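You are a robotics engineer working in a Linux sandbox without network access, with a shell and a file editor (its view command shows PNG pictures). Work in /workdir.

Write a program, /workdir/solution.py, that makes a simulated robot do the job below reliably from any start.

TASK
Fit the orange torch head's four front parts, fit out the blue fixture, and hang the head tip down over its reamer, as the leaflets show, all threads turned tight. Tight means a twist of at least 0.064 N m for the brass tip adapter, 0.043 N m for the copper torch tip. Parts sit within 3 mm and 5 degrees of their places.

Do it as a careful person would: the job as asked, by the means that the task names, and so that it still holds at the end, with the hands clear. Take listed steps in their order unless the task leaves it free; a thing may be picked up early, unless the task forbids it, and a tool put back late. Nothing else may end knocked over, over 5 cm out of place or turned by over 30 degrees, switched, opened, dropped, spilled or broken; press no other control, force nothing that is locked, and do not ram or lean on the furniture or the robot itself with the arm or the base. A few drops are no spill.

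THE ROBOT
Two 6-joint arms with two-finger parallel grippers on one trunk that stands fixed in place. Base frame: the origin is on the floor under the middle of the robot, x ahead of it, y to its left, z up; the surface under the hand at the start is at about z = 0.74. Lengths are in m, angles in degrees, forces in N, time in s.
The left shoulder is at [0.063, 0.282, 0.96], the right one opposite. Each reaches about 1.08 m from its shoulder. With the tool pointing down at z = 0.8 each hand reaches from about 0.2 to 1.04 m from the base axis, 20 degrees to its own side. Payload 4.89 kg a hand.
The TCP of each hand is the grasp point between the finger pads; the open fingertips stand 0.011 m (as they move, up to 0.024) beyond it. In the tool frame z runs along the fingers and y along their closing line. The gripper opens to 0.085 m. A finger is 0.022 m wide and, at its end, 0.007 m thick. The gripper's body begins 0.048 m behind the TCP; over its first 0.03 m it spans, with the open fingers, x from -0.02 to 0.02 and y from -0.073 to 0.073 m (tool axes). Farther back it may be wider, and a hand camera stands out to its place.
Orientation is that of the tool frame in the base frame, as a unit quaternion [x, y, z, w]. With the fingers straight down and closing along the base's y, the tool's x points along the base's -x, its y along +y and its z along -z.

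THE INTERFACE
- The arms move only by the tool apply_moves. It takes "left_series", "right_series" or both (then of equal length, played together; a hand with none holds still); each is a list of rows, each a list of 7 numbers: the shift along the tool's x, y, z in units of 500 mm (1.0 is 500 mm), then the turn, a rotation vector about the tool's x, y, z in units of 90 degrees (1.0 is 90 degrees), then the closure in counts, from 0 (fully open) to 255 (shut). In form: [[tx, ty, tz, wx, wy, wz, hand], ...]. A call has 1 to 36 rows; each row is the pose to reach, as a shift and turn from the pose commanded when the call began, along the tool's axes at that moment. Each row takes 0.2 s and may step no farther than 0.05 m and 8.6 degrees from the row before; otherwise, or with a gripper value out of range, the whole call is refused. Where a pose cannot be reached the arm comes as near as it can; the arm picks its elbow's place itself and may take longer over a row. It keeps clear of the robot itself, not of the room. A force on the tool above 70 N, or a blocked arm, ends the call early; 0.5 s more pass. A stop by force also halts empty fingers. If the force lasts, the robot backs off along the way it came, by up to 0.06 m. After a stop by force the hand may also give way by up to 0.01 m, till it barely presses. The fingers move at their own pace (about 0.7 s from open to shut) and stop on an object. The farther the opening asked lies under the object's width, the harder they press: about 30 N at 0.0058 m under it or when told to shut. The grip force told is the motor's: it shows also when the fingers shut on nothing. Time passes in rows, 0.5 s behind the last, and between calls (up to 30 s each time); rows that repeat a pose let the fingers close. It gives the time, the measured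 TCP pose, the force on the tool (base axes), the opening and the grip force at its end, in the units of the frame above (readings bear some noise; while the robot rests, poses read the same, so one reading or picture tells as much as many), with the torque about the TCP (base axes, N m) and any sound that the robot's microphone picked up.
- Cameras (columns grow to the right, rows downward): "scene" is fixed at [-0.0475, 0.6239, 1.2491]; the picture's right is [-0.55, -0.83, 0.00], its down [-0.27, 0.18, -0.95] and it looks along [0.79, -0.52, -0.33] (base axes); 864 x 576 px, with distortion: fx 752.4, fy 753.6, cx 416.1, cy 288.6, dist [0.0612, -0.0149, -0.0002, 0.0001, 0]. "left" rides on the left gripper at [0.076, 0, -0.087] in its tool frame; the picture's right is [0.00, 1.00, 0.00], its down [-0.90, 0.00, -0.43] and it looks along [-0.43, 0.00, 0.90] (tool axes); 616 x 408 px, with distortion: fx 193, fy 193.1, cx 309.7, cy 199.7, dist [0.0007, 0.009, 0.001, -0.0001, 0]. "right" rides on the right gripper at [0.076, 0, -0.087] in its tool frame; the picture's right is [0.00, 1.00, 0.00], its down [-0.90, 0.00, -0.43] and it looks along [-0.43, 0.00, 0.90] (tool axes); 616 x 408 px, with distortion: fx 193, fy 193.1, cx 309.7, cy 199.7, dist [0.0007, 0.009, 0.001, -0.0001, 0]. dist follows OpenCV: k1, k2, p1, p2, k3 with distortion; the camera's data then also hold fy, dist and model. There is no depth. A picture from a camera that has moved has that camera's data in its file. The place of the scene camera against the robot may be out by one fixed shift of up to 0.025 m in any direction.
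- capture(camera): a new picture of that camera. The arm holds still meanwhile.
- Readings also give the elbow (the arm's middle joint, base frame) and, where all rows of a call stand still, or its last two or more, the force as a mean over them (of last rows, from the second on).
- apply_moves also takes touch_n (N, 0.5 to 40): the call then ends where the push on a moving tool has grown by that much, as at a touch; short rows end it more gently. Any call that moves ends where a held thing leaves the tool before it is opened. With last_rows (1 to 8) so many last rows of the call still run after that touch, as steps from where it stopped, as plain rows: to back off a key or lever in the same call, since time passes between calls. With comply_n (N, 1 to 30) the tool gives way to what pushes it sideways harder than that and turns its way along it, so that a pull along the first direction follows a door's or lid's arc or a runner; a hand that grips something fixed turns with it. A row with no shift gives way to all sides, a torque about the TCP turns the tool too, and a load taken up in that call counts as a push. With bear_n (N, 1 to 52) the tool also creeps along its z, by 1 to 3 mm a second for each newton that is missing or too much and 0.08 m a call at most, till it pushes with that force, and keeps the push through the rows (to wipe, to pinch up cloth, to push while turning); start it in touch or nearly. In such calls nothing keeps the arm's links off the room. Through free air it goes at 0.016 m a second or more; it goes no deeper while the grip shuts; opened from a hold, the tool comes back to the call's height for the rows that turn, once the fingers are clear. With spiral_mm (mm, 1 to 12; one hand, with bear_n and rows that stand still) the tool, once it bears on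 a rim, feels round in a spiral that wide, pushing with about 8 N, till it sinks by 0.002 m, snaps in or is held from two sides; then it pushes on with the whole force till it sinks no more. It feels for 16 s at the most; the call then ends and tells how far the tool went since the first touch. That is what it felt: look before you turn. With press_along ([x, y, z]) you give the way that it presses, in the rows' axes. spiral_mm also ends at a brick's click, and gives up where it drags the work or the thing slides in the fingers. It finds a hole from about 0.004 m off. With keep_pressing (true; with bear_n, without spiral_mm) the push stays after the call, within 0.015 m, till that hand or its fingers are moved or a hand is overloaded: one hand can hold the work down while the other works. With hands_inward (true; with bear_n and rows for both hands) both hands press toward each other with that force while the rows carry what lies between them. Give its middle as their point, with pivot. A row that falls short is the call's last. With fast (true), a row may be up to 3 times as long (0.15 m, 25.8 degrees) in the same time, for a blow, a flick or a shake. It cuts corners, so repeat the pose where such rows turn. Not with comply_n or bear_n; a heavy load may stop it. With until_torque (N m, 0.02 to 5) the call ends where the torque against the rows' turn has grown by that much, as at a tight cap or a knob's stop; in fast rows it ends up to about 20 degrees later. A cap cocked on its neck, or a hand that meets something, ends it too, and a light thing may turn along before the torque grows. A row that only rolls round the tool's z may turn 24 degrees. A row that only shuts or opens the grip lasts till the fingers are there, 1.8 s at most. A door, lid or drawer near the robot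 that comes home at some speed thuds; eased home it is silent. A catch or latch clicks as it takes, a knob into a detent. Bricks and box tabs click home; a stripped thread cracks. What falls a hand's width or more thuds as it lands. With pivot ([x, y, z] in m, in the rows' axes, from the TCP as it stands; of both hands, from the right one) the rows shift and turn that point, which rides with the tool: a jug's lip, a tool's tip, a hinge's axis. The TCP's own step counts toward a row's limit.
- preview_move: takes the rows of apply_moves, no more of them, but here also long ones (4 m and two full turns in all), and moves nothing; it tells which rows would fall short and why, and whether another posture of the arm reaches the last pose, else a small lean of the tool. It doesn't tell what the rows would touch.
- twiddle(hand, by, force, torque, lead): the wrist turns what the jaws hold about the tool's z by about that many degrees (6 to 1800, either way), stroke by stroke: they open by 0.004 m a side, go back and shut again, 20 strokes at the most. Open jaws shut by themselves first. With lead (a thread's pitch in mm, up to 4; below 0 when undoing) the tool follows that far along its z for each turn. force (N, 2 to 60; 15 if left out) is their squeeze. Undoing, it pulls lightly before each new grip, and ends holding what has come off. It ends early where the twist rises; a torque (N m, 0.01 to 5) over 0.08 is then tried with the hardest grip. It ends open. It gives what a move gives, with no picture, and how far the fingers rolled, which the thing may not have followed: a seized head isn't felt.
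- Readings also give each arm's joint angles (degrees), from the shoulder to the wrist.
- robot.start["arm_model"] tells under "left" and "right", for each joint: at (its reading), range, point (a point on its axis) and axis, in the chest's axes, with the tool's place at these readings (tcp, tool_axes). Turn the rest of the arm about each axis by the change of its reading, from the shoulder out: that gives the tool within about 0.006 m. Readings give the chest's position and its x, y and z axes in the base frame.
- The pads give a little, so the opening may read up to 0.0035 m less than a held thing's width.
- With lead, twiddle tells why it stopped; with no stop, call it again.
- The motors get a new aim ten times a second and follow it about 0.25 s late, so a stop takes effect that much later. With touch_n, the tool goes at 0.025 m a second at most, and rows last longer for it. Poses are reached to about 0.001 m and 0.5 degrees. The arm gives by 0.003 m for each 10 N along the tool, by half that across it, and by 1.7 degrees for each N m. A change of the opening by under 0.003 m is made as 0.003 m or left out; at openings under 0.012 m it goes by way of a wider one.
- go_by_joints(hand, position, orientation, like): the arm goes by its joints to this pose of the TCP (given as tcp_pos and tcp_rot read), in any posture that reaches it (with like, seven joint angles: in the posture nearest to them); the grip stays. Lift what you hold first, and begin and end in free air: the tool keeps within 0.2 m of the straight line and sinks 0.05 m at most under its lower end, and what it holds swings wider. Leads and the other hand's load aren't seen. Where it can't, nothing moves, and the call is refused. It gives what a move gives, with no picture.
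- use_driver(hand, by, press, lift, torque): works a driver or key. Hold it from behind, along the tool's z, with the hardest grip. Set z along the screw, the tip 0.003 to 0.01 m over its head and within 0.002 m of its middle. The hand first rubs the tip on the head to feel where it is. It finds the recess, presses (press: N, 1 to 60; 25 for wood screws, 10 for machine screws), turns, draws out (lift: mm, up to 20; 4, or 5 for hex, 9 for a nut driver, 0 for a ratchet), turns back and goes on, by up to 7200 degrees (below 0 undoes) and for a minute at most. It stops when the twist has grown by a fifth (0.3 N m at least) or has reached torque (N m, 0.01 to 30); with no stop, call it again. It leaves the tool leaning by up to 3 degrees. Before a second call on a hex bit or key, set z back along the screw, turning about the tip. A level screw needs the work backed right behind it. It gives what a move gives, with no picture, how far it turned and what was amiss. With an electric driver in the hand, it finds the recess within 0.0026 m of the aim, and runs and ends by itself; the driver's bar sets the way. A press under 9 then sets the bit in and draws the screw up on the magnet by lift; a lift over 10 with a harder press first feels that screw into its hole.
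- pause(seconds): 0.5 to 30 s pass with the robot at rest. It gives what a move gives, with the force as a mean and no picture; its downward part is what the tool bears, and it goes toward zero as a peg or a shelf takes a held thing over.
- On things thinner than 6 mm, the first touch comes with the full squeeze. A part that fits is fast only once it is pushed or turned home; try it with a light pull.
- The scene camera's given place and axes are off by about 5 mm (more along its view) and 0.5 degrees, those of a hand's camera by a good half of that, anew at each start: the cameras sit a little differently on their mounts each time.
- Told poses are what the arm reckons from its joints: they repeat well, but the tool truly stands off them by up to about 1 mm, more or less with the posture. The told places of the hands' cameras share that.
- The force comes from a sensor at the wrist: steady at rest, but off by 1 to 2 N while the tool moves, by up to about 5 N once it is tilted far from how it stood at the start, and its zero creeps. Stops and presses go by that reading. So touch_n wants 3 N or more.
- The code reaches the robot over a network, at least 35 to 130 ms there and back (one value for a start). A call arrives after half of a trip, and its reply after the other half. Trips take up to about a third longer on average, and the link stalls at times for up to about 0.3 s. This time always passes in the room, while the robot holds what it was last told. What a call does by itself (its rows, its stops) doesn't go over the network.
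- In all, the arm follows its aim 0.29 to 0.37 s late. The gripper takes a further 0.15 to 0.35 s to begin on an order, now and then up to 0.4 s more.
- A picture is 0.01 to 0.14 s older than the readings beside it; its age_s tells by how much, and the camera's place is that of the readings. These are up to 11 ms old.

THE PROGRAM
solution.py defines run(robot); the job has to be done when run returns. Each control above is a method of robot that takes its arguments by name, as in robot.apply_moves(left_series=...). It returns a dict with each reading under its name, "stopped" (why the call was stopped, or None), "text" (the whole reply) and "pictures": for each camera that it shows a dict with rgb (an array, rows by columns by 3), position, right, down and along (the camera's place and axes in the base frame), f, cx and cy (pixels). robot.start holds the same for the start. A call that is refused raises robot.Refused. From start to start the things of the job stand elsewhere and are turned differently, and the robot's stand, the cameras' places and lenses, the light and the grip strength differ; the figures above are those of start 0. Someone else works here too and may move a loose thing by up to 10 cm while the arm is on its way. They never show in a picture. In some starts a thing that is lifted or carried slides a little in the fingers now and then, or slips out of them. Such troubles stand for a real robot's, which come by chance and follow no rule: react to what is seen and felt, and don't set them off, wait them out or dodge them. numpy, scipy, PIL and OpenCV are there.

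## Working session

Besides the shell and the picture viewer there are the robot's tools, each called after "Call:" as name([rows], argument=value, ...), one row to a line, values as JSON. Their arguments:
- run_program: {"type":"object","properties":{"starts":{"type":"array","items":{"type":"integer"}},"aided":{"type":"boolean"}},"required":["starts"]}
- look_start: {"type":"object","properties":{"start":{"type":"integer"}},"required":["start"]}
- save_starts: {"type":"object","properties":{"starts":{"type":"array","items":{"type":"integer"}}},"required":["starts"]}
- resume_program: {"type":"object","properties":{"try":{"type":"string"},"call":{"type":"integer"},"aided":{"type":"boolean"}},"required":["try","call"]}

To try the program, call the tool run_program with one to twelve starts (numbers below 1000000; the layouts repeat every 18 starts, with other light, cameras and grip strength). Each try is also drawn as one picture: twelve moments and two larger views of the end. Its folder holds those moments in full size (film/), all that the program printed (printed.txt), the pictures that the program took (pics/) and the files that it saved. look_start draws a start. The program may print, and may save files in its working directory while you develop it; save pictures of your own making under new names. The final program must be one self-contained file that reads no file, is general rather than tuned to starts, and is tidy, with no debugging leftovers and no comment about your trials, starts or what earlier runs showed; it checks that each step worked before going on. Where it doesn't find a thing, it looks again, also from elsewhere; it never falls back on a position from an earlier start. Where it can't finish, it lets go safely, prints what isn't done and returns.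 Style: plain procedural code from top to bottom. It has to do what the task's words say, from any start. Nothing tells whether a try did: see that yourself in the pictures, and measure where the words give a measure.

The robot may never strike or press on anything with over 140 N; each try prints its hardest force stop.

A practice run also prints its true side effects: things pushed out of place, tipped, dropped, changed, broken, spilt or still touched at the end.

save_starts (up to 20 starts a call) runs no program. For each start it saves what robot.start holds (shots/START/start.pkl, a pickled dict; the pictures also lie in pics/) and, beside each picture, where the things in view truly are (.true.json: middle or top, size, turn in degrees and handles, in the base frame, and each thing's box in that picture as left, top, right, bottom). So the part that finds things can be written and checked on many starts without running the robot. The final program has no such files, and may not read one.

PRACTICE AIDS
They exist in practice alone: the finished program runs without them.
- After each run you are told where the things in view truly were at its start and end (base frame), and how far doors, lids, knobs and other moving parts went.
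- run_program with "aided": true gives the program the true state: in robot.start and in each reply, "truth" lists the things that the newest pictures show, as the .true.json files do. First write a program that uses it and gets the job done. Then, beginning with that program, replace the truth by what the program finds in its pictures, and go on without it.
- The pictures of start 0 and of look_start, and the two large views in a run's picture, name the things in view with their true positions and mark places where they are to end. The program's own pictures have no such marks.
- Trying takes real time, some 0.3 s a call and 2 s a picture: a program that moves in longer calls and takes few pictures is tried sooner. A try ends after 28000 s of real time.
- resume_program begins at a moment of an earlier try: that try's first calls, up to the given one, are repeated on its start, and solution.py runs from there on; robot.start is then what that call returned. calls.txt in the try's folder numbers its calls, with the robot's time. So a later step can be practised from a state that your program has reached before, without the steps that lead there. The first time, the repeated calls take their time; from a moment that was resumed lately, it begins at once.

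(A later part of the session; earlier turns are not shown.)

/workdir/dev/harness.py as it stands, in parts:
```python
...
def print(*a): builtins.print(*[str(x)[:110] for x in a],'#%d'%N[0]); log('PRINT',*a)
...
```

```bash
cd /workdir; grep -n "^def " solution.py | sed -n 1,200p | tr '\n' ';' | cut -c1-6000; echo; n=$(grep -n "twiddle" solution.py | head -1 | cut -d: -f1); sed -n $((n-30)),$((n+110))p solution.py
```

```text
38:def unit(v):;42:def turn(axis, degrees):;46:def pose(place=(0, 0, 0), axes=np.eye(3)):;53:def inverse(frame):;57:def into_base(frame, points):;61:def into_frame(frame, points):;65:def shifted(frame, shift):;69:def nudged(frame, change):;74:def difference(start, end):;80:def remoteness(start, end):;85:def angle_between(a, b):;89:def angle_about(axis, a, b):;94:def tilt_of(frame):;98:def lying(frame):;102:def spun(frame, degrees):;106:def wrapped(degrees, period=360.0):;110:def tool_axes(yaw, pitch=0.0):;115:def straight(start, end, step=0.04, degrees=7.5):;125:def learn_arms(start):;143:def told_camera(picture):;148:def tool_pose(hand):;152:def other(hand):;156:def link_frames(hand, joints):;167:def pose_at(hand, joints):;171:def joints_for(hand, tool):;226:def circle(middle, radius, count=24):;233:def segment(start, end, count):;241:def polygon(corners, count=6):;245:def oblong(middle, half_x, half_y):;249:def hexagon(middle, across_flats):;303:def length_of(kind):;307:def middle_of(kind, frame):;311:def radii_of(kind, heights):;317:def corners_of(z, radius, flats):;322:def rim(z, radius, flats):;329:def rims_of(kind):;342:def inside(kind, points, margin=0.3):;355:def unshaded(kind, points, eye):;361:def outline(kind, eye):;380:def streaks(kind, eye):;388:def colour_number(colour):;393:def skin_of(kind):;407:def hull_of(kind):;413:def solids_of(kind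, frame):;421:def box_solid(frame, x0, x1, y0, y1, top):;425:def walls_of(frame, x0, x1, y0, y1, top):;430:def fixture_solids(frame):;445:def leaflet_solids(frame):;481:def make_view(hand, picture):;500:def camera_of(view):;505:def project(view, points, camera=None):;512:def sample(image, pixels):;521:def blocked(eye, points, solids):;539:def edge_pixels(view, frame, edges):;546:def contrasts_across(view, pixels, normals, reach, darker_right=False):;556:def find_edges(view, pixels, normals, reach, darker_right=False):;567:def in_the_open(view, pixels):;571:def slopes(function, count):;577:def fit_fixture(hand, views, frame, reaches, cover=(), calibrate=True):;607:def visible_outline(view, kind, frame, cover):;615:def votes_for(view, pixels, normals, offsets):;624:def fit_part(views, kind, frame, leeway, cover=(), pivot=None):;666:def fingertip(width):;671:def chain(start, end, radius, count):;677:def finger_balls(width):;688:def body_balls(width):;703:def arm_balls(hand, joints):;717:def placed(frame, balls):;721:def lowest(frame, balls):;725:def distance_to(solid, points):;733:def gaps(balls, solids):;742:def hand_balls(*widths):;746:def travelling_balls(load):;753:def parking_pose(hand):;757:def parked_solids(hand):;766:def gaps_at(hand, tool, balls, solids, spare=0.02):;778:def obstacles(*without):;783:def part_solids(*without):;790:def note(reply):;796:def closure_for(width):;800:def follow(robot, hand, way, width=None, **options):;817:def swing(hand, start, end):;830:def drawn_in(hand, tool, distance):;836:def find_way(hand, start, end, solids, load):;865:def pass_along(robot, hand, way, width=None):;874:def way_to(hand, goal):;878:def mishaps_near(hand, tool):;883:def go_to(robot, hand, goal, width=None):;895:def park(robot, hand):;900:def travel(robot, hand, goal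, width=None):;905:def shift_by(robot, hand, shift, step=0.02):;909:def set_opening(robot, hand, width):;921:def level_grid(xs, ys, z):;925:def guess_fixture(views):;951:def find_fixture(views):;960:def add_clues(view):;979:def cage(*half):;986:def unexplained(view, solids):;998:def distances_to(view, colour):;1006:def edge_match(view, frame, edges, shifts):;1014:def best_leaflet(views, frames, shifts):;1023:def find_leaflets(views):;1038:def likeness(views, kind, frame, shifts=np.zeros((1, 3))):;1058:def views_of(views, kind, frame, count):;1066:def plausible(views, kind, height, points):;1080:def attitudes(kind, fallen):;1093:def search(views, kind, spots, fallen, solids):;1117:def resting_fit(views, kind, frame, slack=0.002):;1125:def spots_in(area):;1134:def area_round(point, reach):;1139:def sightings(views, part, area, thorough=False):;1159:def end_for_end(kind, frame):;1163:def tip_turned_right(views, frame):;1180:def unrolled(view, frame, radius, heights):;1189:def reserve_turned_right(views, frame):;1202:def diffuser_turned_right(views, frame):;1211:def head_spun_right(views, frame):;1232:def look(robot, hand):;1236:def viewpoint(hand, spot, distance, yaw, pitch):;1249:def look_at(robot, spot, distance, yaw=0, pitch=0, hand=None):;1262:def look_round(robot, spot, distance, pitch=10):;1266:def look_over(robot, places, distance, yaw=0, pitch=0):;1272:def table_solid(top):;1276:def locate_fixture(robot):;1297:def calibrate(robot, hand):;1310:def easiest_first():;1314:def survey(robot):;1338:def inspect(robot, part, found):;1354:def check_neighbours(view, part):;1366:def found_in(robot, part, views, area, thorough):;1376:def find_again(robot, part):;1423:def grasp_on(kind, frame, tool, width, to_stand):;1436:def girths(kind, grip, width):;1443:def grasps_across(kind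, frame, leans, to_stand, slanted=False):;1465:def grasps_endwise(kind, frame):;1474:def backed(tool, distance):;1478:def standoff(kind, grip):;1483:def awkwardness(hand, part, frame, grip, widths, way_up):;1498:def best_goal(part, grasp, frames, way_up):;1505:def seat_of(part):;1509:def hover_over(goal, part, grip, at_seat):;1514:def seat_goal(part, grasp):;1520:def openness(part, spots):;1526:def free_spots(part):;1539:def table_frames(kind, grip, pitch, spot):;1545:def facing_robot(part, frame):;1549:def handy(part, frame):;1555:def table_goal(part, grasp, standing, spots, wishes):;1572:def best_first(part, candidates):;1591:def choose_grasp(part, for_seat):;1615:def fingers_for_shove(part, spot, shifts, tall):;1628:def choose_shove(part):;1649:def lose(part, place):;1653:def holds(hand):;1657:def held_frame(hand):;1661:def lower_end(kind, frame):;1665:def touching(robot, hand, way, push):;1673:def lower(robot, hand, distance, push):;1680:def centre(robot, hand, point, spot):;1688:def close_in(robot, hand, 

        if math.dist(part["grip"][:3, 3], taken[:3, 3]) > 0.02 and not lying(frame):
            feel_in(robot, dict(world["steps"][0], hand=hand, grip=part["grip"]), frame, 24)
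            let_go(robot, part)
            raise Trouble("it slid in the fingers")


def put_on_seat(robot, part):
    kind, hand = part["kind"], part["hand"]
    seat = seat_goal(part, part)
    if seat is None:
        raise Trouble("the hand cannot get to its seat")
    planned = seat @ inverse(part["grip"])
    travel(robot, hand, hover_over(seat, part, part["grip"], True))
    part["yaw"] = angle_about(UP, -EX, tool_pose(hand)[:3, 0] * [1, 1, 0])
    world["clicked"] = False
    for tries in (6, 10, 24):
        view = look(robot, hand)
        check_grip(view, part)
        spin = np.degrees(difference(seat, held_frame(hand))[5])
        seat = pose(seat_in_view(view, part), spun(seat, spin - wrapped(spin, PERIODS.get(kind, 1e-6)))[:3, :3])
        check_goal(part, seat, planned, part["depth"])
        if kind in THREADS and tilt_of(part["grip"]) < 176:
            raise Trouble("it sits askew in the fingers")
        if feel_in(robot, part, seat, tries):
            break
        shift_by(robot, hand, UP * (hover_over(seat, part, part["grip"], True) - tool_pose(hand))[2, 3], 0.008)
    else:
        raise Trouble("it would not go onto its seat")
    part["seated"] = True
    if kind in THREADS:
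        note(robot.twiddle(hand=hand, by=300, force=20, torque=THREADS[kind], lead=PITCH))
    let_go(robot, part)


def seen_on_seat(view, part):
    """Tell whether a picture shows a part on its seat, and if so note where exactly."""
    kind = part["kind"]
    frame, share = fit_part([view], kind, part["frame"], [0.001, 0.001, 0.0005, 0.01, 0.01, 0.3 * (kind in THREADS)], obstacles(part))
    seen = share > 0.38 and likeness([view], kind, frame)[0] > 0.8 * PASSABLE.get(kind, 0.3)
    if seen:
        part["frame"] = frame
    return seen


def check_seat(robot, part):
    """Look, if need be from several sides, whether a part sits on its seat; if a front part does not, check the head first."""
    middle = middle_of(part["kind"], part["frame"])
    if not (seen_on_seat(look(robot, part["hand"]), part)
            or any(seen_on_seat(view, part) for view in look_round(robot, middle, 0.13 + 0.5 * length_of(part["kind"])))):
        if part["kind"] in FRONT_PARTS:
            check_seat(robot, part_of_kind("head"))
        lose(part, middle)
        raise Trouble("the %s is not on its seat" % part["kind"])


def above(part, height, width):
    """The tool's pose with the fingertips at a height on a seated part's axis."""
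    return pose(into_base(part["frame"], UP * height) + UP * fingertip(width), tool_axes(part["yaw"]))


def screw_tight(robot, part):
    """Turn a seated part till a fresh grip meets the full twist at once; tells whether its thread took at all."""
    kind, hand = part["kind"], part["hand"]
    tool = above(part, GRIPS[kind][1] * MM - 0.008, part["width"])
    travel(robot, hand, backed(tool, 0.05), part["width"] + LEEWAY)
    close_in(robot, hand, tool)
    took = tight = False
    for rounds in range(5):
        if not tight and (took or rounds < 2):
            reply = note(robot.twiddle(hand=hand, by=900, force=20, torque=THREADS[kind], lead=PITCH))
            took |= bool(reply["stopped"])
            tight = "torque asked" in (reply["stopped"] or "") and reply["fingers rolled"] < 60
    set_opening(robot, hand, part["width"] + LEEWAY)
    shift_by(robot, hand, UP * 0.05, 0.012)
    if took and not tight:
        raise Trouble("its thread did not come tight")
    return took


def press_home(robot, part):
    """Push a seated part down with the fingertips, then ease off and open, so that nothing is pinched; tells whether it clicked."""
    kind, hand = part["kind"], part["hand"]
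    tool = above(part, length_of(kind), CLICKS[kind])
    travel(robot, hand, backed(tool, 0.016), CLICKS[kind])
    centre(robot, hand, UP * fingertip(CLICKS[kind]), tool[:3, 3])
    if lower(robot, hand, 0.028, 4):
        for push in (22, 32):
            if not world["clicked"]:
                follow(robot, hand, [tool_pose(hand)] * 10, bear_n=push)
    proud = tool_pose(hand)[2, 3] - fingertip(CLICKS[kind]) - length_of(kind) - seat_of(part)[2, 3]
    follow(robot, hand, [shifted(tool_pose(hand), UP * GIVE * max(0, latest[hand + "_contact_force"][2]))])
    set_opening(robot, hand, CLICKS[kind] + LEEWAY)
    shift_by(robot, hand, UP * 0.045, 0.012)
    if world["clicked"] and abs(proud) > 0.004:
        raise Trouble("it is not right home")
    return world["clicked"]


def neighbours(part):
    """The loose parts near enough to a part to be in the hand's way, the nearest first."""
    hull = into_base(part["frame"], hull_of(part["kind"])[:, :3])
    loose = [one for one in world["parts"] if one is not part and one["frame"] is not None and not one["seated"]]
    apart = [min(distance_to(solid, hull).min() for solid in solids_of(one["kind"], one["frame"])) for one in loose]
    return [loose[k] for k in np.argsort(apart) if apart[k] < 0.07]


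def shove(robot, part, hand, start, way):
    """Push a part along with the shut fingertips; the same push is not tried twice."""
    arms[hand]["mishaps"].append((start, 0.02))
    travel(robot, hand, backed(start, RUN_UP), 0)
    lose(part, middle_of(part["kind"], part["frame"]) + way)
    close_in(robot, hand, start)
    touching(robot, hand, straight(start, shifted(start, way), 0.004), 10)
    shift_by(robot, hand, -0.006 * unit(way) - RUN_UP * start[:3, 2], 0.012)


def fetch(robot, part):
    """Bring a part to its seat, or to where it is easier to take; if it is hemmed in, move a neighbour away or push it clear."""
    for one in [part] + neighbours(part):
        grasp = choose_grasp(one, one is part)
        if grasp is not None:
            pick_up(robot, one, grasp)
            (put_on_seat if grasp["purpose"] == "seat" else set_down)(robot, one)
            return
    push = choose_shove(part)
    if push is None:
        lose(part, middle_of(part["kind"], part["frame"]))
        raise Trouble("no hand can get at it")
    shove(robot, part, *push)


def fit(robot, part):
    """Do what is still to be done for one part, once all that has gone astray is found.

    A part that will not screw or click onto its seat has to come off again; if it fits there either way, it is upside down.
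    """
    kind = part["kind"]
    for one in easiest_first():
        if one["frame"] is None and (one is part or one["last"] is not None):
            find_again(robot, one)
    if not part["seated"]:
```

```bash
cd /workdir; sed -n 95,185p runs/042_start157/calls.txt | tr '\n' ';'; ls runs/042_start157/pics/*.png | xargs -n1 basename | tr '\n' ' '; cat runs/042_start157/pics/006_left.json; ls runs/042_start157/film
```

```text
95 226.8 s capture;96 228.4 s apply_moves;97 232.3 s apply_moves;98 251.1 s twiddle;99 252.2 s apply_moves;100 253.8 s apply_moves;101 258.3 s apply_moves;102 258.3 s capture;103 259.7 s apply_moves;104 260.9 s apply_moves;105 263.1 s apply_moves;106 321.3 s twiddle;107 332.9 s twiddle;108 334.1 s apply_moves;109 335.8 s apply_moves;110 335.8 s capture;111 341.8 s apply_moves;112 341.9 s capture;113 343.2 s apply_moves;114 344.1 s apply_moves;115 344.9 s apply_moves;116 347.2 s apply_moves;117 348.7 s apply_moves;118 348.7 s capture;119 350.6 s apply_moves;120 353.9 s apply_moves;121 354.0 s capture;122 355.6 s apply_moves;123 361.6 s apply_moves;124 367.4 s apply_moves;125 368.6 s apply_moves;126 370.2 s apply_moves;127 371.5 s apply_moves;128 371.5 s capture;129 373.3 s apply_moves;130 374.1 s apply_moves;131 379.6 s apply_moves;132 382.3 s apply_moves;133 383.1 s apply_moves;134 384.1 s apply_moves;135 385.6 s apply_moves;136 385.6 s capture;137 390.1 s apply_moves;138 390.2 s capture;139 391.5 s apply_moves;140 392.4 s apply_moves;141 393.2 s apply_moves;142 395.4 s apply_moves;143 396.6 s apply_moves;144 396.8 s capture;145 398.7 s apply_moves;146 401.9 s apply_moves;147 402.0 s capture;148 403.6 s apply_moves;149 404.4 s apply_moves;150 408.1 s apply_moves;151 426.9 s twiddle;152 427.9 s apply_moves;153 429.6 s apply_moves;154 434.0 s apply_moves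;155 434.1 s capture;156 435.4 s apply_moves;157 436.7 s apply_moves;158 438.9 s apply_moves;159 497.1 s twiddle;160 508.7 s twiddle;161 509.9 s apply_moves;162 511.5 s apply_moves;163 511.6 s capture;164 515.8 s apply_moves;165 515.9 s capture;166 517.2 s apply_moves;167 518.0 s apply_moves;168 521.3 s apply_moves;169 523.3 s apply_moves;170 523.3 s capture;171 525.2 s apply_moves;172 529.1 s apply_moves;173 529.2 s capture;174 530.9 s apply_moves;175 531.7 s apply_moves;176 532.5 s apply_moves;177 540.0 s apply_moves;178 547.4 s apply_moves;179 552.5 s apply_moves;180 553.8 s apply_moves;181 555.6 s apply_moves;182 556.9 s apply_moves;183 556.9 s capture;184 558.9 s apply_moves;185 564.7 s apply_moves;000_left.png 000_right.png 000_scene.png 006_left.png 009_left.png 013_right.png 015_right.png 018_right.png 020_right.png 023_right.png 025_right.png 028_right.png 030_right.png 033_right.png 037_left.png 040_left.png 043_left.png 046_left.png 048_left.png 051_left.png 053_left.png 056_left.png 058_left.png 061_left.png 065_right.png 068_right.png 070_right.png 074_left.png 079_left.png 081_left.png 084_left.png 091_left.png 096_left.png 098_left.png 100_left.png 108_left.png 111_left.png 115_left.png 119_left.png 127_left.png 136_left.png 139_left.png 145_left.png 148_left.png 156_left.png 165_left.png 167_left.png 173_left.png 176_left.png 186_left.png 195_left.png 197_left.png 203_left.png 206_left.png 217_left.png 224_left.png 226_left.png 230_left.png 234_left.png 242_left.png 244_left.png 252_left.png 255_left.png 262_left.png 266_right.png 271_right.png 274_right.png 283_right.png 291_right.png 293_right.png 297_right.png 300_right.png 306_right.png 310_left.png 313_right.png 315_right.png 317_right.png 319_right.png 322_right.png 324_right.png 326_right.png 330_right.png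 333_right.png 338_right.png 342_left.png 349_left.png 352_left.png 361_left.png 363_left.png 371_left.png 374_left.png 380_left.png 383_right.png 387_right.png 391_right.png 397_right.png 400_left.png 404_left.png 406_left.png 408_left.png 416_left.png {"position": [0.574, 0.4335, 1.1406], "right": [0.0, 1.0, -0.0005], "down": [0.8138, 0.0003, 0.5811], "along": [0.5811, -0.0003, -0.8138], "f": 193.0, "cx": 309.7, "cy": 199.7, "fy": 193.1, "dist": [0.0007, 0.009, 0.001, -0.0001, 0], "model": "radial", "age_s": 0.104}00_0s.png
01_31s.png
02_58s.png
03_82s.png
04_141s.png
05_179s.png
06_251s.png
07_382s.png
08_523s.png
09_649s.png
10_809s.png
11_985s.png
```

```bash
cd /workdir; cat > /tmp/hidden.py <<'E'
import glob, os, sys, numpy as np, cv2
def sheet(dirs, out):
    rows=[]
    for d in dirs:
        calls=[l.split() for l in open(d+'/calls.txt') if l[0].isdigit()]
        caps=[int(c[0]) for c in calls if c[3]=='capture']
        pics=sorted(p for p in glob.glob(d+'/pics/*.png') if not os.path.basename(p).startswith('000'))
        tw=[int(c[0]) for c in calls if c[3]=='twiddle']
        ends=[t for t in tw if t+1 not in tw and t-1 in tw]
        print(d,len(caps),len(pics),ends)
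        tiles=[]
        for e in (ends[0],ends[-1]):
            k=next(i for i,c in enumerate(caps) if c>e)
            im=cv2.imread(pics[k])[60:260,240:380]
            im=cv2.resize(im,None,fx=2.2,fy=2.2,interpolation=cv2.INTER_CUBIC)
            cv2.putText(im,d.split('start')[1],(5,20),0,0.7,(0,0,255),2)
            tiles.append(im)
        rows.append(np.vstack(tiles))
    cv2.imwrite(out,np.hstack(rows))
for r in sys.argv[1:]:
    sheet(sorted(glob.glob('runs/%s_*'%r)),'v/hidden_%s.png'%r)
E
python3 /tmp/hidden.py 041 042
```

```text
runs/041_start146 163 163 [85, 258]
runs/041_start147 87 87 [65, 118]
runs/041_start148 120 120 [164, 214]
runs/041_start149 101 101 [96, 175]
runs/041_start150 100 100 [126, 179]
runs/041_start151 82 82 [71, 119]
runs/042_start152 81 81 [85, 146]
runs/042_start153 87 87 [74, 124]
runs/042_start154 95 95 [66, 122]
runs/042_start155 93 93 [93, 159]
runs/042_start156 95 95 [96, 158]
runs/042_start157 98 98 [107, 160]
```

View /workdir/v/hidden_041.png

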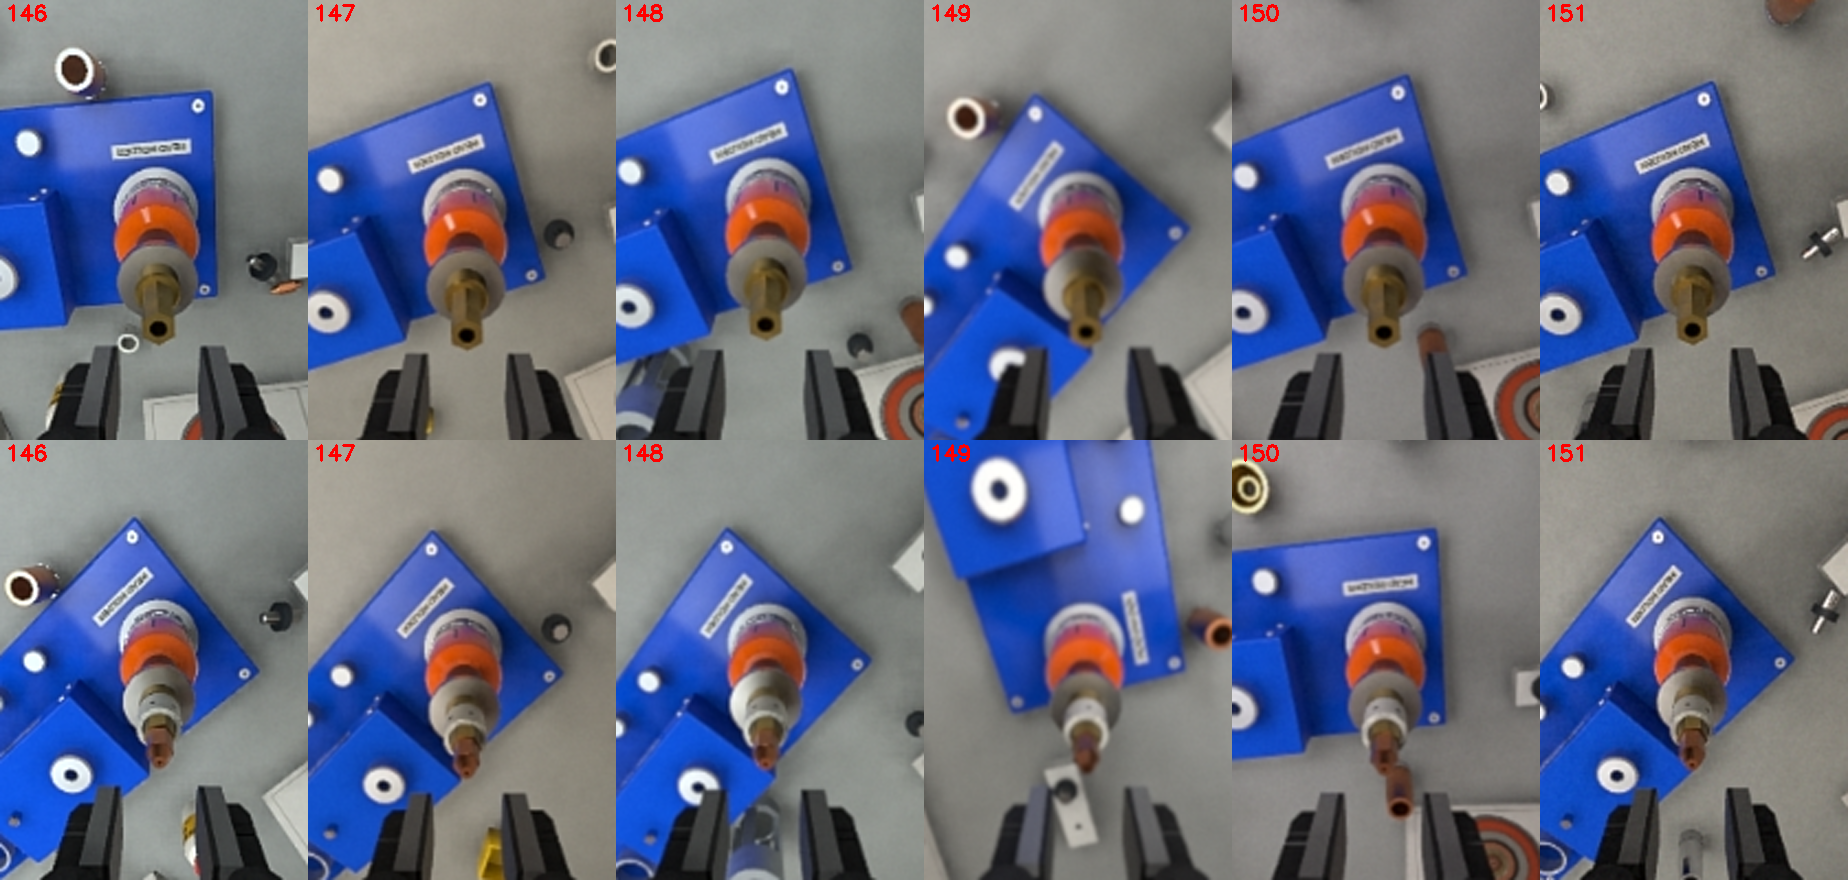

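View /workdir/v/hidden_042.png

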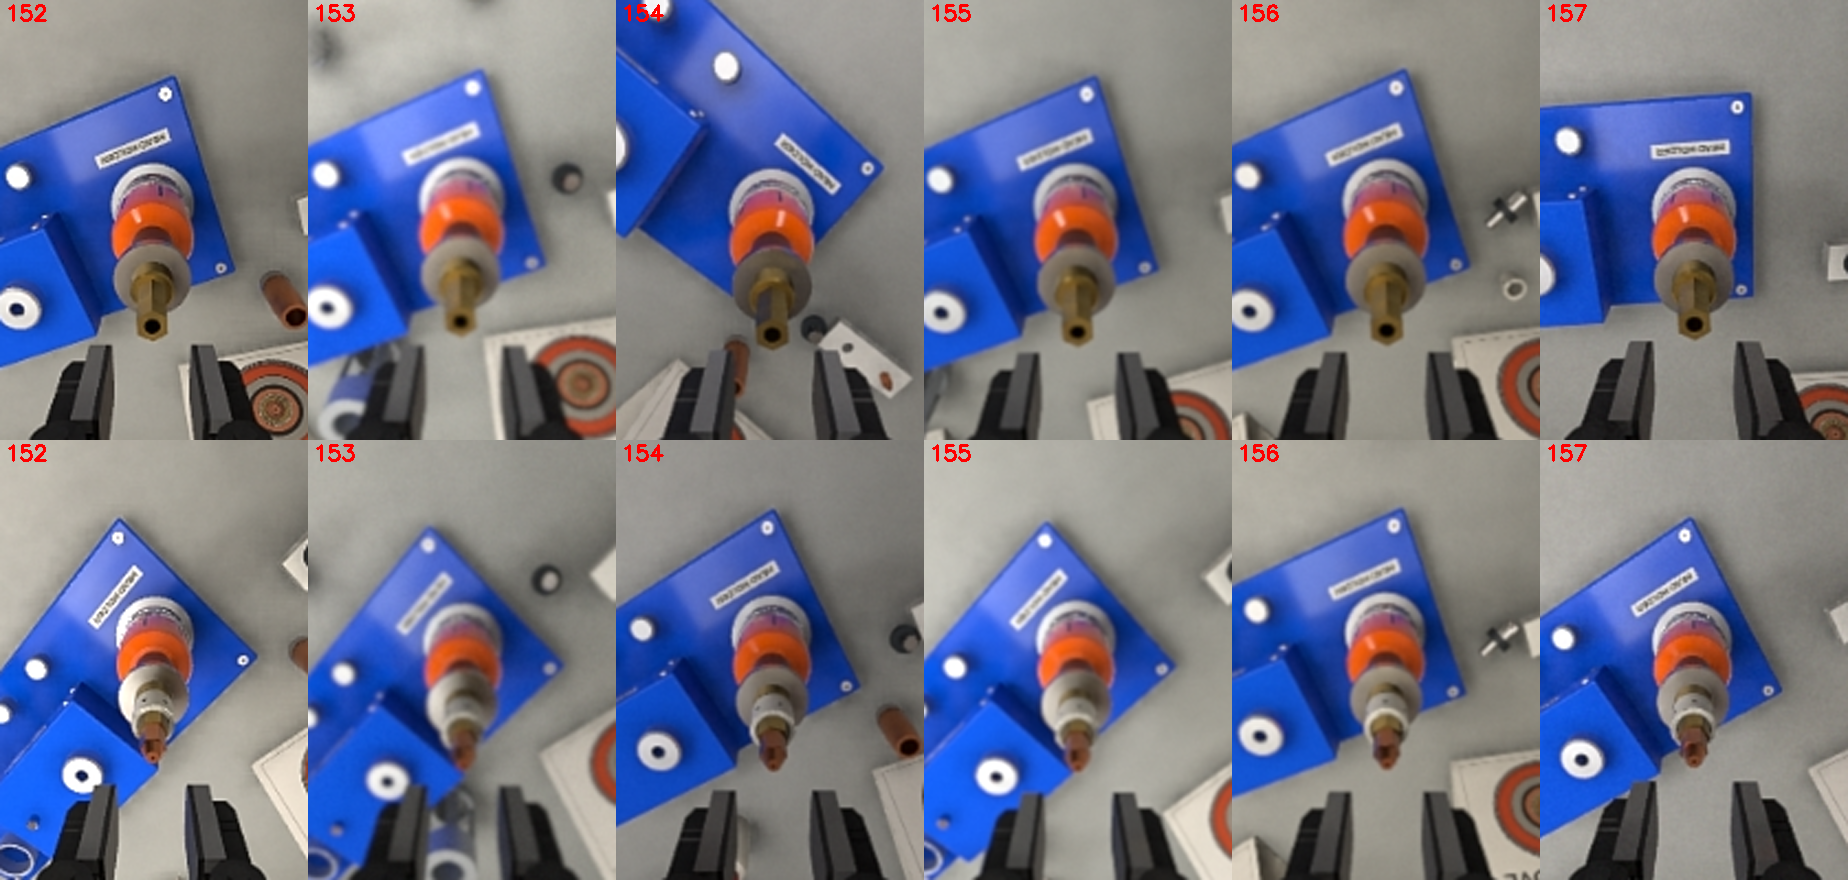

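Call:
run_program(starts=[158,159,160,161,162,163])

```text
start 158: the program ran to its end; ended at 1159 s after 430 calls; force stops 0; side effects: none; picture: runs/043_start158/film.png
truly, at the start (base frame, m): reamer middle [0.773, 0.278, 0.753], turned 63.0 degrees; head rest middle [0.696, -0.351, 0.8], turned 82.0 degrees; small oil flask middle [0.79, -0.365, 0.786], turned 41.0 degrees; yellow spatter cup middle [0.65, -0.465, 0.757], turned -169.0 degrees; silver reserve nozzle middle [0.58, -0.181, 0.776], turned -159.0 degrees; silver reserve nozzle middle [0.877, -0.44, 0.776], turned 106.0 degrees; silver reserve nozzle middle [0.639, -0.026, 0.776], turned -177.0 degrees; orange torch head middle [0.775, 0.135, 0.853], turned -90.0 degrees; brass spray cup middle [0.907, -0.146, 0.753], turned 65.0 degrees; brass tip adapter middle [1.002, 0.051, 0.756], turned -4.0 degrees; white gas diffuser middle [0.567, 0.286, 0.751], turned -103.0 degrees; copper torch tip middle [0.825, 0.363, 0.754], turned -81.0 degrees; copper torch nozzle middle [0.737, 0.404, 0.776], turned 59.0 degrees
truly, at the end (base frame, m): reamer middle [0.8, 0.015, 0.832], turned -58.0 degrees; head rest middle [0.8, 0.014, 0.87], turned 92.0 degrees; small oil flask middle [0.822, -0.15, 0.802], turned 56.0 degrees; yellow spatter cup middle [0.732, -0.152, 0.773], turned 90.0 degrees; silver reserve nozzle middle [0.715, -0.069, 0.792], turned 155.0 degrees; silver reserve nozzle middle [0.715, -0.013, 0.792], turned 166.0 degrees; silver reserve nozzle middle [0.714, 0.045, 0.792], turned 168.0 degrees; orange torch head middle [0.801, 0.014, 1.005], turned 1.0 degrees; brass spray cup middle [0.8, -0.062, 0.823], turned 89.0 degrees; copper torch nozzle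 middle [0.801, 0.014, 0.894], turned -160.0 degrees
reamer: stopped in row 23 (left hand): the held thing left the tool; the commanded pose is now the measured one
spray cup: stopped in row 5 (right hand): the held thing left the tool; the commanded pose is now the measured one
All done.

start 159: the program ran to its end; ended at 945 s after 363 calls; force stops 0; side effects: none; picture: runs/043_start159/film.png
truly, at the start (base frame, m): reamer middle [0.583, 0.15, 0.759], turned 66.0 degrees; head rest middle [0.739, -0.245, 0.8], turned -6.0 degrees; small oil flask middle [0.465, -0.375, 0.786], turned -37.0 degrees; yellow spatter cup middle [0.483, -0.265, 0.757], turned 126.0 degrees; silver reserve nozzle middle [0.666, -0.431, 0.776], turned 20.0 degrees; silver reserve nozzle middle [0.731, -0.496, 0.776], turned 64.0 degrees; silver reserve nozzle middle [0.555, -0.505, 0.776], turned -33.0 degrees; orange torch head middle [0.625, 0.035, 0.853], turned -90.0 degrees; brass spray cup middle [0.744, -0.17, 0.753], turned -153.0 degrees; brass tip adapter middle [0.496, 0.076, 0.756], turned 136.0 degrees; white gas diffuser middle [0.635, 0.215, 0.751], turned -98.0 degrees; copper torch tip middle [0.711, 0.235, 0.745], turned -75.0 degrees; copper torch nozzle middle [0.647, 0.308, 0.776], turned 17.0 degrees; torch head leaflet middle [0.881, 0.205, 0.873], turned -89.0 degrees; fixture leaflet middle [0.926, -0.384, 0.873], turned -96.0 degrees
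truly, at the end (base frame, m): reamer middle [0.65, -0.085, 0.832], turned 36.0 degrees; head rest middle [0.65, -0.085, 0.87], turned 9.0 degrees; small oil flask middle [0.672, -0.25, 0.802], turned -36.0 degrees; yellow spatter cup middle [0.582, -0.252, 0.773], turned 90.0 degrees; silver reserve nozzle middle [0.565, -0.055, 0.792], turned 49.0 degrees; silver reserve nozzle middle [0.565, -0.169, 0.792], turned 110.0 degrees; silver reserve nozzle middle [0.565, -0.112, 0.792], turned 11.0 degrees; orange torch head middle [0.651, -0.085, 1.005], turned -42.0 degrees; brass spray cup middle [0.65, -0.162, 0.823], turned -108.0 degrees; copper torch nozzle middle [0.651, -0.085, 0.894], turned -137.0 degrees
spatter cup: stopped in row 6 (right hand): the held thing left the tool; the commanded pose is now the measured one
All done.

start 160: the program ran to its end; ended at 969 s after 369 calls; force stops 0; side effects: none; picture: runs/043_start160/film.png
truly, at the start (base frame, m): reamer middle [0.797, 0.187, 0.759], turned 52.0 degrees; head rest middle [0.545, -0.296, 0.8], turned -10.0 degrees; small oil flask middle [0.778, -0.441, 0.786], turned -108.0 degrees; yellow spatter cup middle [0.548, -0.422, 0.757], turned 97.0 degrees; silver reserve nozzle middle [0.537, -0.491, 0.776], turned 146.0 degrees; silver reserve nozzle middle [0.58, -0.201, 0.776], turned -108.0 degrees; silver reserve nozzle middle [0.826, -0.279, 0.776], turned 137.0 degrees; orange torch head middle [0.725, 0.085, 0.853], turned -90.0 degrees; brass spray cup middle [0.627, -0.396, 0.753], turned -79.0 degrees; brass tip adapter middle [0.566, 0.034, 0.756], turned -113.0 degrees; white gas diffuser middle [0.652, 0.26, 0.751], turned -152.0 degrees; copper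 torch tip middle [0.78, 0.275, 0.766], turned -90.0 degrees; copper torch nozzle middle [0.7, 0.417, 0.776], turned 43.0 degrees
truly, at the end (base frame, m): reamer middle [0.75, -0.035, 0.832], turned 96.0 degrees; head rest middle [0.75, -0.035, 0.87], turned 4.0 degrees; small oil flask middle [0.771, -0.2, 0.802], turned -93.0 degrees; yellow spatter cup middle [0.683, -0.202, 0.773], turned 90.0 degrees; silver reserve nozzle middle [0.665, -0.062, 0.792], turned 57.0 degrees; silver reserve nozzle middle [0.665, -0.119, 0.792], turned -19.0 degrees; silver reserve nozzle middle [0.665, -0.005, 0.792], turned 166.0 degrees; orange torch head middle [0.75, -0.035, 1.005], turned -14.0 degrees; brass spray cup middle [0.75, -0.112, 0.823], turned -74.0 degrees; copper torch nozzle middle [0.75, -0.035, 0.894], turned -134.0 degrees
spray cup: it is no longer where it was
reserve: stopped in row 13 (right hand): the held thing left the tool; the commanded pose is now the measured one
All done.

start 161: the program ran to its end; ended at 998 s after 372 calls; force stops 0; side effects: none; picture: runs/043_start161/film.png
truly, at the start (base frame, m): reamer middle [0.78, 0.199, 0.759], turned -13.0 degrees; head rest middle [0.823, -0.313, 0.8], turned -66.0 degrees; small oil flask middle [0.622, -0.474, 0.786], turned -5.0 degrees; yellow spatter cup middle [0.623, -0.301, 0.757], turned 28.0 degrees; silver reserve nozzle middle [0.715, -0.325, 0.776], turned 84.0 degrees; silver reserve nozzle middle [0.548, -0.052, 0.776], turned 177.0 degrees; silver reserve nozzle middle [0.598, -0.035, 0.776], turned -148.0 degrees; orange torch head middle [0.725, 0.135, 0.853], turned -90.0 degrees; brass spray cup middle [0.548, -0.32, 0.753], turned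 -132.0 degrees; brass tip adapter middle [0.888, 0.066, 0.756], turned 24.0 degrees; white gas diffuser middle [0.603, 0.049, 0.751], turned 0.0 degrees; copper torch tip middle [0.786, 0.365, 0.754], turned 0.0 degrees; copper torch nozzle middle [0.633, 0.257, 0.776], turned 114.0 degrees
truly, at the end (base frame, m): reamer middle [0.75, 0.015, 0.832], turned 19.0 degrees; head rest middle [0.75, 0.015, 0.87], turned -37.0 degrees; small oil flask middle [0.771, -0.15, 0.802], turned 9.0 degrees; yellow spatter cup middle [0.682, -0.152, 0.773], turned -90.0 degrees; silver reserve nozzle middle [0.665, -0.069, 0.792], turned 128.0 degrees; silver reserve nozzle middle [0.665, -0.012, 0.792], turned -138.0 degrees; silver reserve nozzle middle [0.664, 0.045, 0.792], turned -163.0 degrees; orange torch head middle [0.75, 0.014, 1.005], turned -13.0 degrees; brass spray cup middle [0.75, -0.062, 0.823], turned -88.0 degrees; copper torch nozzle middle [0.75, 0.014, 0.894], turned 141.0 degrees
reamer: the fingers did not close on it
All done.

start 162: the program ran to its end; ended at 839 s after 323 calls; force stops 0; side effects: none; picture: runs/043_start162/film.png
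truly, at the start (base frame, m): reamer middle [0.761, 0.333, 0.759], turned -47.0 degrees; head rest middle [0.625, -0.253, 0.8], turned 15.0 degrees; small oil flask middle [0.772, -0.245, 0.786], turned 35.0 degrees; yellow spatter cup middle [0.635, -0.097, 0.757], turned -88.0 degrees; silver reserve nozzle middle [0.655, -0.439, 0.776], turned -92.0 degrees; silver reserve nozzle middle [0.581, -0.033, 0.776], turned 162.0 degrees; silver reserve nozzle middle [0.847, -0.381, 0.776], turned 159.0 degrees; orange torch head middle [0.775, 0.185, 0.853], turned -90.0 degrees; brass spray cup middle [0.597, 0.1, 0.753], turned -115.0 degrees; brass tip adapter middle [0.664, 0.083, 0.756], turned 158.0 degrees; white gas diffuser middle [0.87, 0.283, 0.751], turned 155.0 degrees; copper torch tip middle [0.83, 0.375, 0.766], turned -90.0 degrees; copper torch nozzle middle [0.672, 0.211, 0.776], turned -141.0 degrees
truly, at the end (base frame, m): reamer middle [0.8, 0.065, 0.832], turned -62.0 degrees; head rest middle [0.8, 0.065, 0.87], turned 45.0 degrees; small oil flask middle [0.822, -0.1, 0.802], turned 50.0 degrees; yellow spatter cup middle [0.732, -0.103, 0.773], turned -90.0 degrees; silver reserve nozzle middle [0.715, 0.037, 0.792], turned -47.0 degrees; silver reserve nozzle middle [0.715, 0.095, 0.792], turned 149.0 degrees; silver reserve nozzle middle [0.715, -0.02, 0.792], turned -156.0 degrees; orange torch head middle [0.801, 0.064, 1.005], turned 2.0 degrees; brass spray cup middle [0.8, -0.012, 0.823], turned -69.0 degrees; copper torch nozzle middle [0.8, 0.064, 0.894], turned -10.0 degrees
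All done.

start 163: the program ran to its end; ended at 884 s after 331 calls; force stops 0; side effects: none; picture: runs/043_start163/film.png
truly, at the start (base frame, m): reamer middle [0.73, 0.275, 0.763], turned -90.0 degrees; head rest middle [0.578, -0.268, 0.8], turned -155.0 degrees; small oil flask middle [0.665, -0.278, 0.786], turned 146.0 degrees; yellow spatter cup middle [0.641, -0.518, 0.757], turned 178.0 degrees; silver reserve nozzle middle [0.803, -0.124, 0.776], turned 89.0 degrees; silver reserve nozzle middle [0.628, -0.393, 0.776], turned -90.0 degrees; silver reserve nozzle middle [0.508, -0.266, 0.776], turned 64.0 degrees; orange torch head middle [0.616, 0.334, 0.766], turned 162.0 degrees; brass spray cup middle [0.529, -0.148, 0.753], turned -155.0 degrees; brass tip adapter middle [0.531, 0.171, 0.756], turned 11.0 degrees; white gas diffuser middle [0.526, 0.331, 0.751], turned 173.0 degrees; copper torch tip middle [0.73, 0.325, 0.766], turned -90.0 degrees; copper torch nozzle middle [0.597, 0.385, 0.776], turned 89.0 degrees; torch head leaflet middle [0.95, 0.252, 0.873], turned -71.0 degrees; fixture leaflet middle [0.993, -0.226, 0.873], turned -92.0 degrees
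truly, at the end (base frame, m): reamer middle [0.7, 0.015, 0.832], turned -105.0 degrees; head rest middle [0.7, 0.015, 0.87], turned -126.0 degrees; small oil flask middle [0.722, -0.149, 0.802], turned 171.0 degrees; yellow spatter cup middle [0.632, -0.151, 0.773], turned 90.0 degrees; silver reserve nozzle middle [0.615, -0.069, 0.792], turned 133.0 degrees; silver reserve nozzle middle [0.615, -0.012, 0.792], turned -45.0 degrees; silver reserve nozzle middle [0.615, 0.045, 0.792], turned 94.0 degrees; orange torch head middle [0.701, 0.015, 1.005], turned 108.0 degrees; brass spray cup middle [0.7, -0.062, 0.823], turned -110.0 degrees; copper torch nozzle middle [0.701, 0.015, 0.894], turned -164.0 degrees
flask: stopped in row 9 (right hand): the held thing left the tool; the commanded pose is now the measured one
All done.
```

```bash
cd /workdir; python3 /tmp/hidden.py 043; md5sum solution.py runs/043_*/solution.py; python3 - <<'E'
import cv2,glob,numpy as np
ims=[cv2.imread(p) for p in sorted(glob.glob('runs/043_*/film.png'))]
print(ims[0].shape)
E
```

```text
runs/043_start158 107 107 [90, 147]
runs/043_start159 96 96 [79, 161]
runs/043_start160 94 94 [70, 122]
runs/043_start161 92 92 [69, 121]
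runs/043_start162 79 79 [72, 128]
runs/043_start163 83 83 [89, 142]
33ccf815b455b9b2e46282aca507c4e0  solution.py
33ccf815b455b9b2e46282aca507c4e0  runs/043_start158/solution.py
33ccf815b455b9b2e46282aca507c4e0  runs/043_start159/solution.py
33ccf815b455b9b2e46282aca507c4e0  runs/043_start160/solution.py
33ccf815b455b9b2e46282aca507c4e0  runs/043_start161/solution.py
33ccf815b455b9b2e46282aca507c4e0  runs/043_start162/solution.py
33ccf815b455b9b2e46282aca507c4e0  runs/043_start163/solution.py
(1000, 1280, 3)
```

View /workdir/runs/043_start158/film.png

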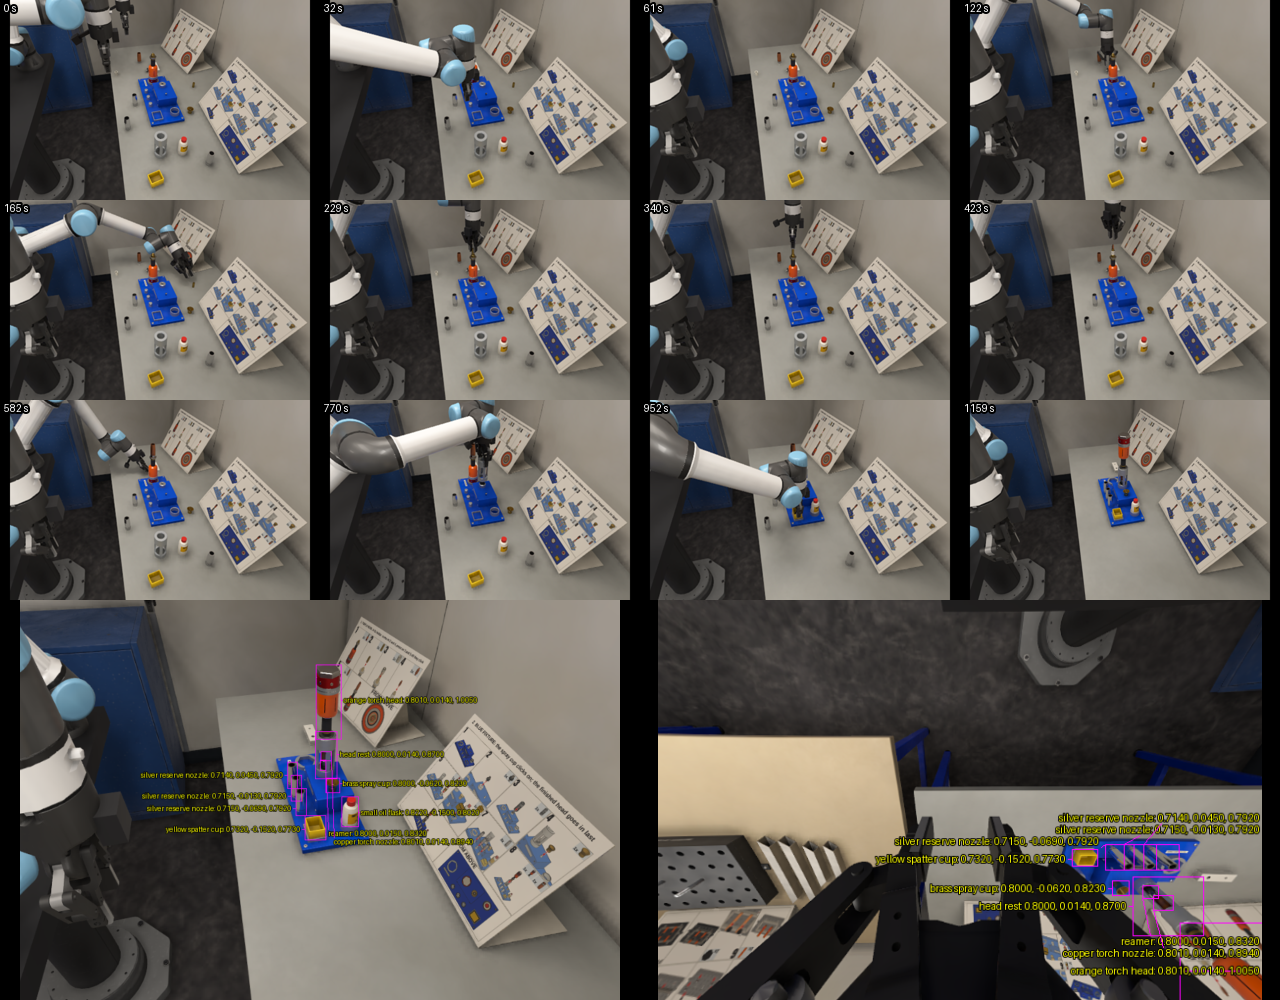

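```bash
cd /workdir; python3 - <<'E'
import cv2,glob,numpy as np
ims=[]
for p in sorted(glob.glob('runs/043_*/film.png')):
    im=cv2.imread(p)[600:1000,20:620].copy(); cv2.putText(im,p.split('start')[1][:3],(5,25),0,0.8,(0,0,255),2); ims.append(im)
cv2.imwrite('v/ends_043.png',np.vstack([np.hstack(ims[:3]),np.hstack(ims[3:])]))
E
```

```text
(no output)
```

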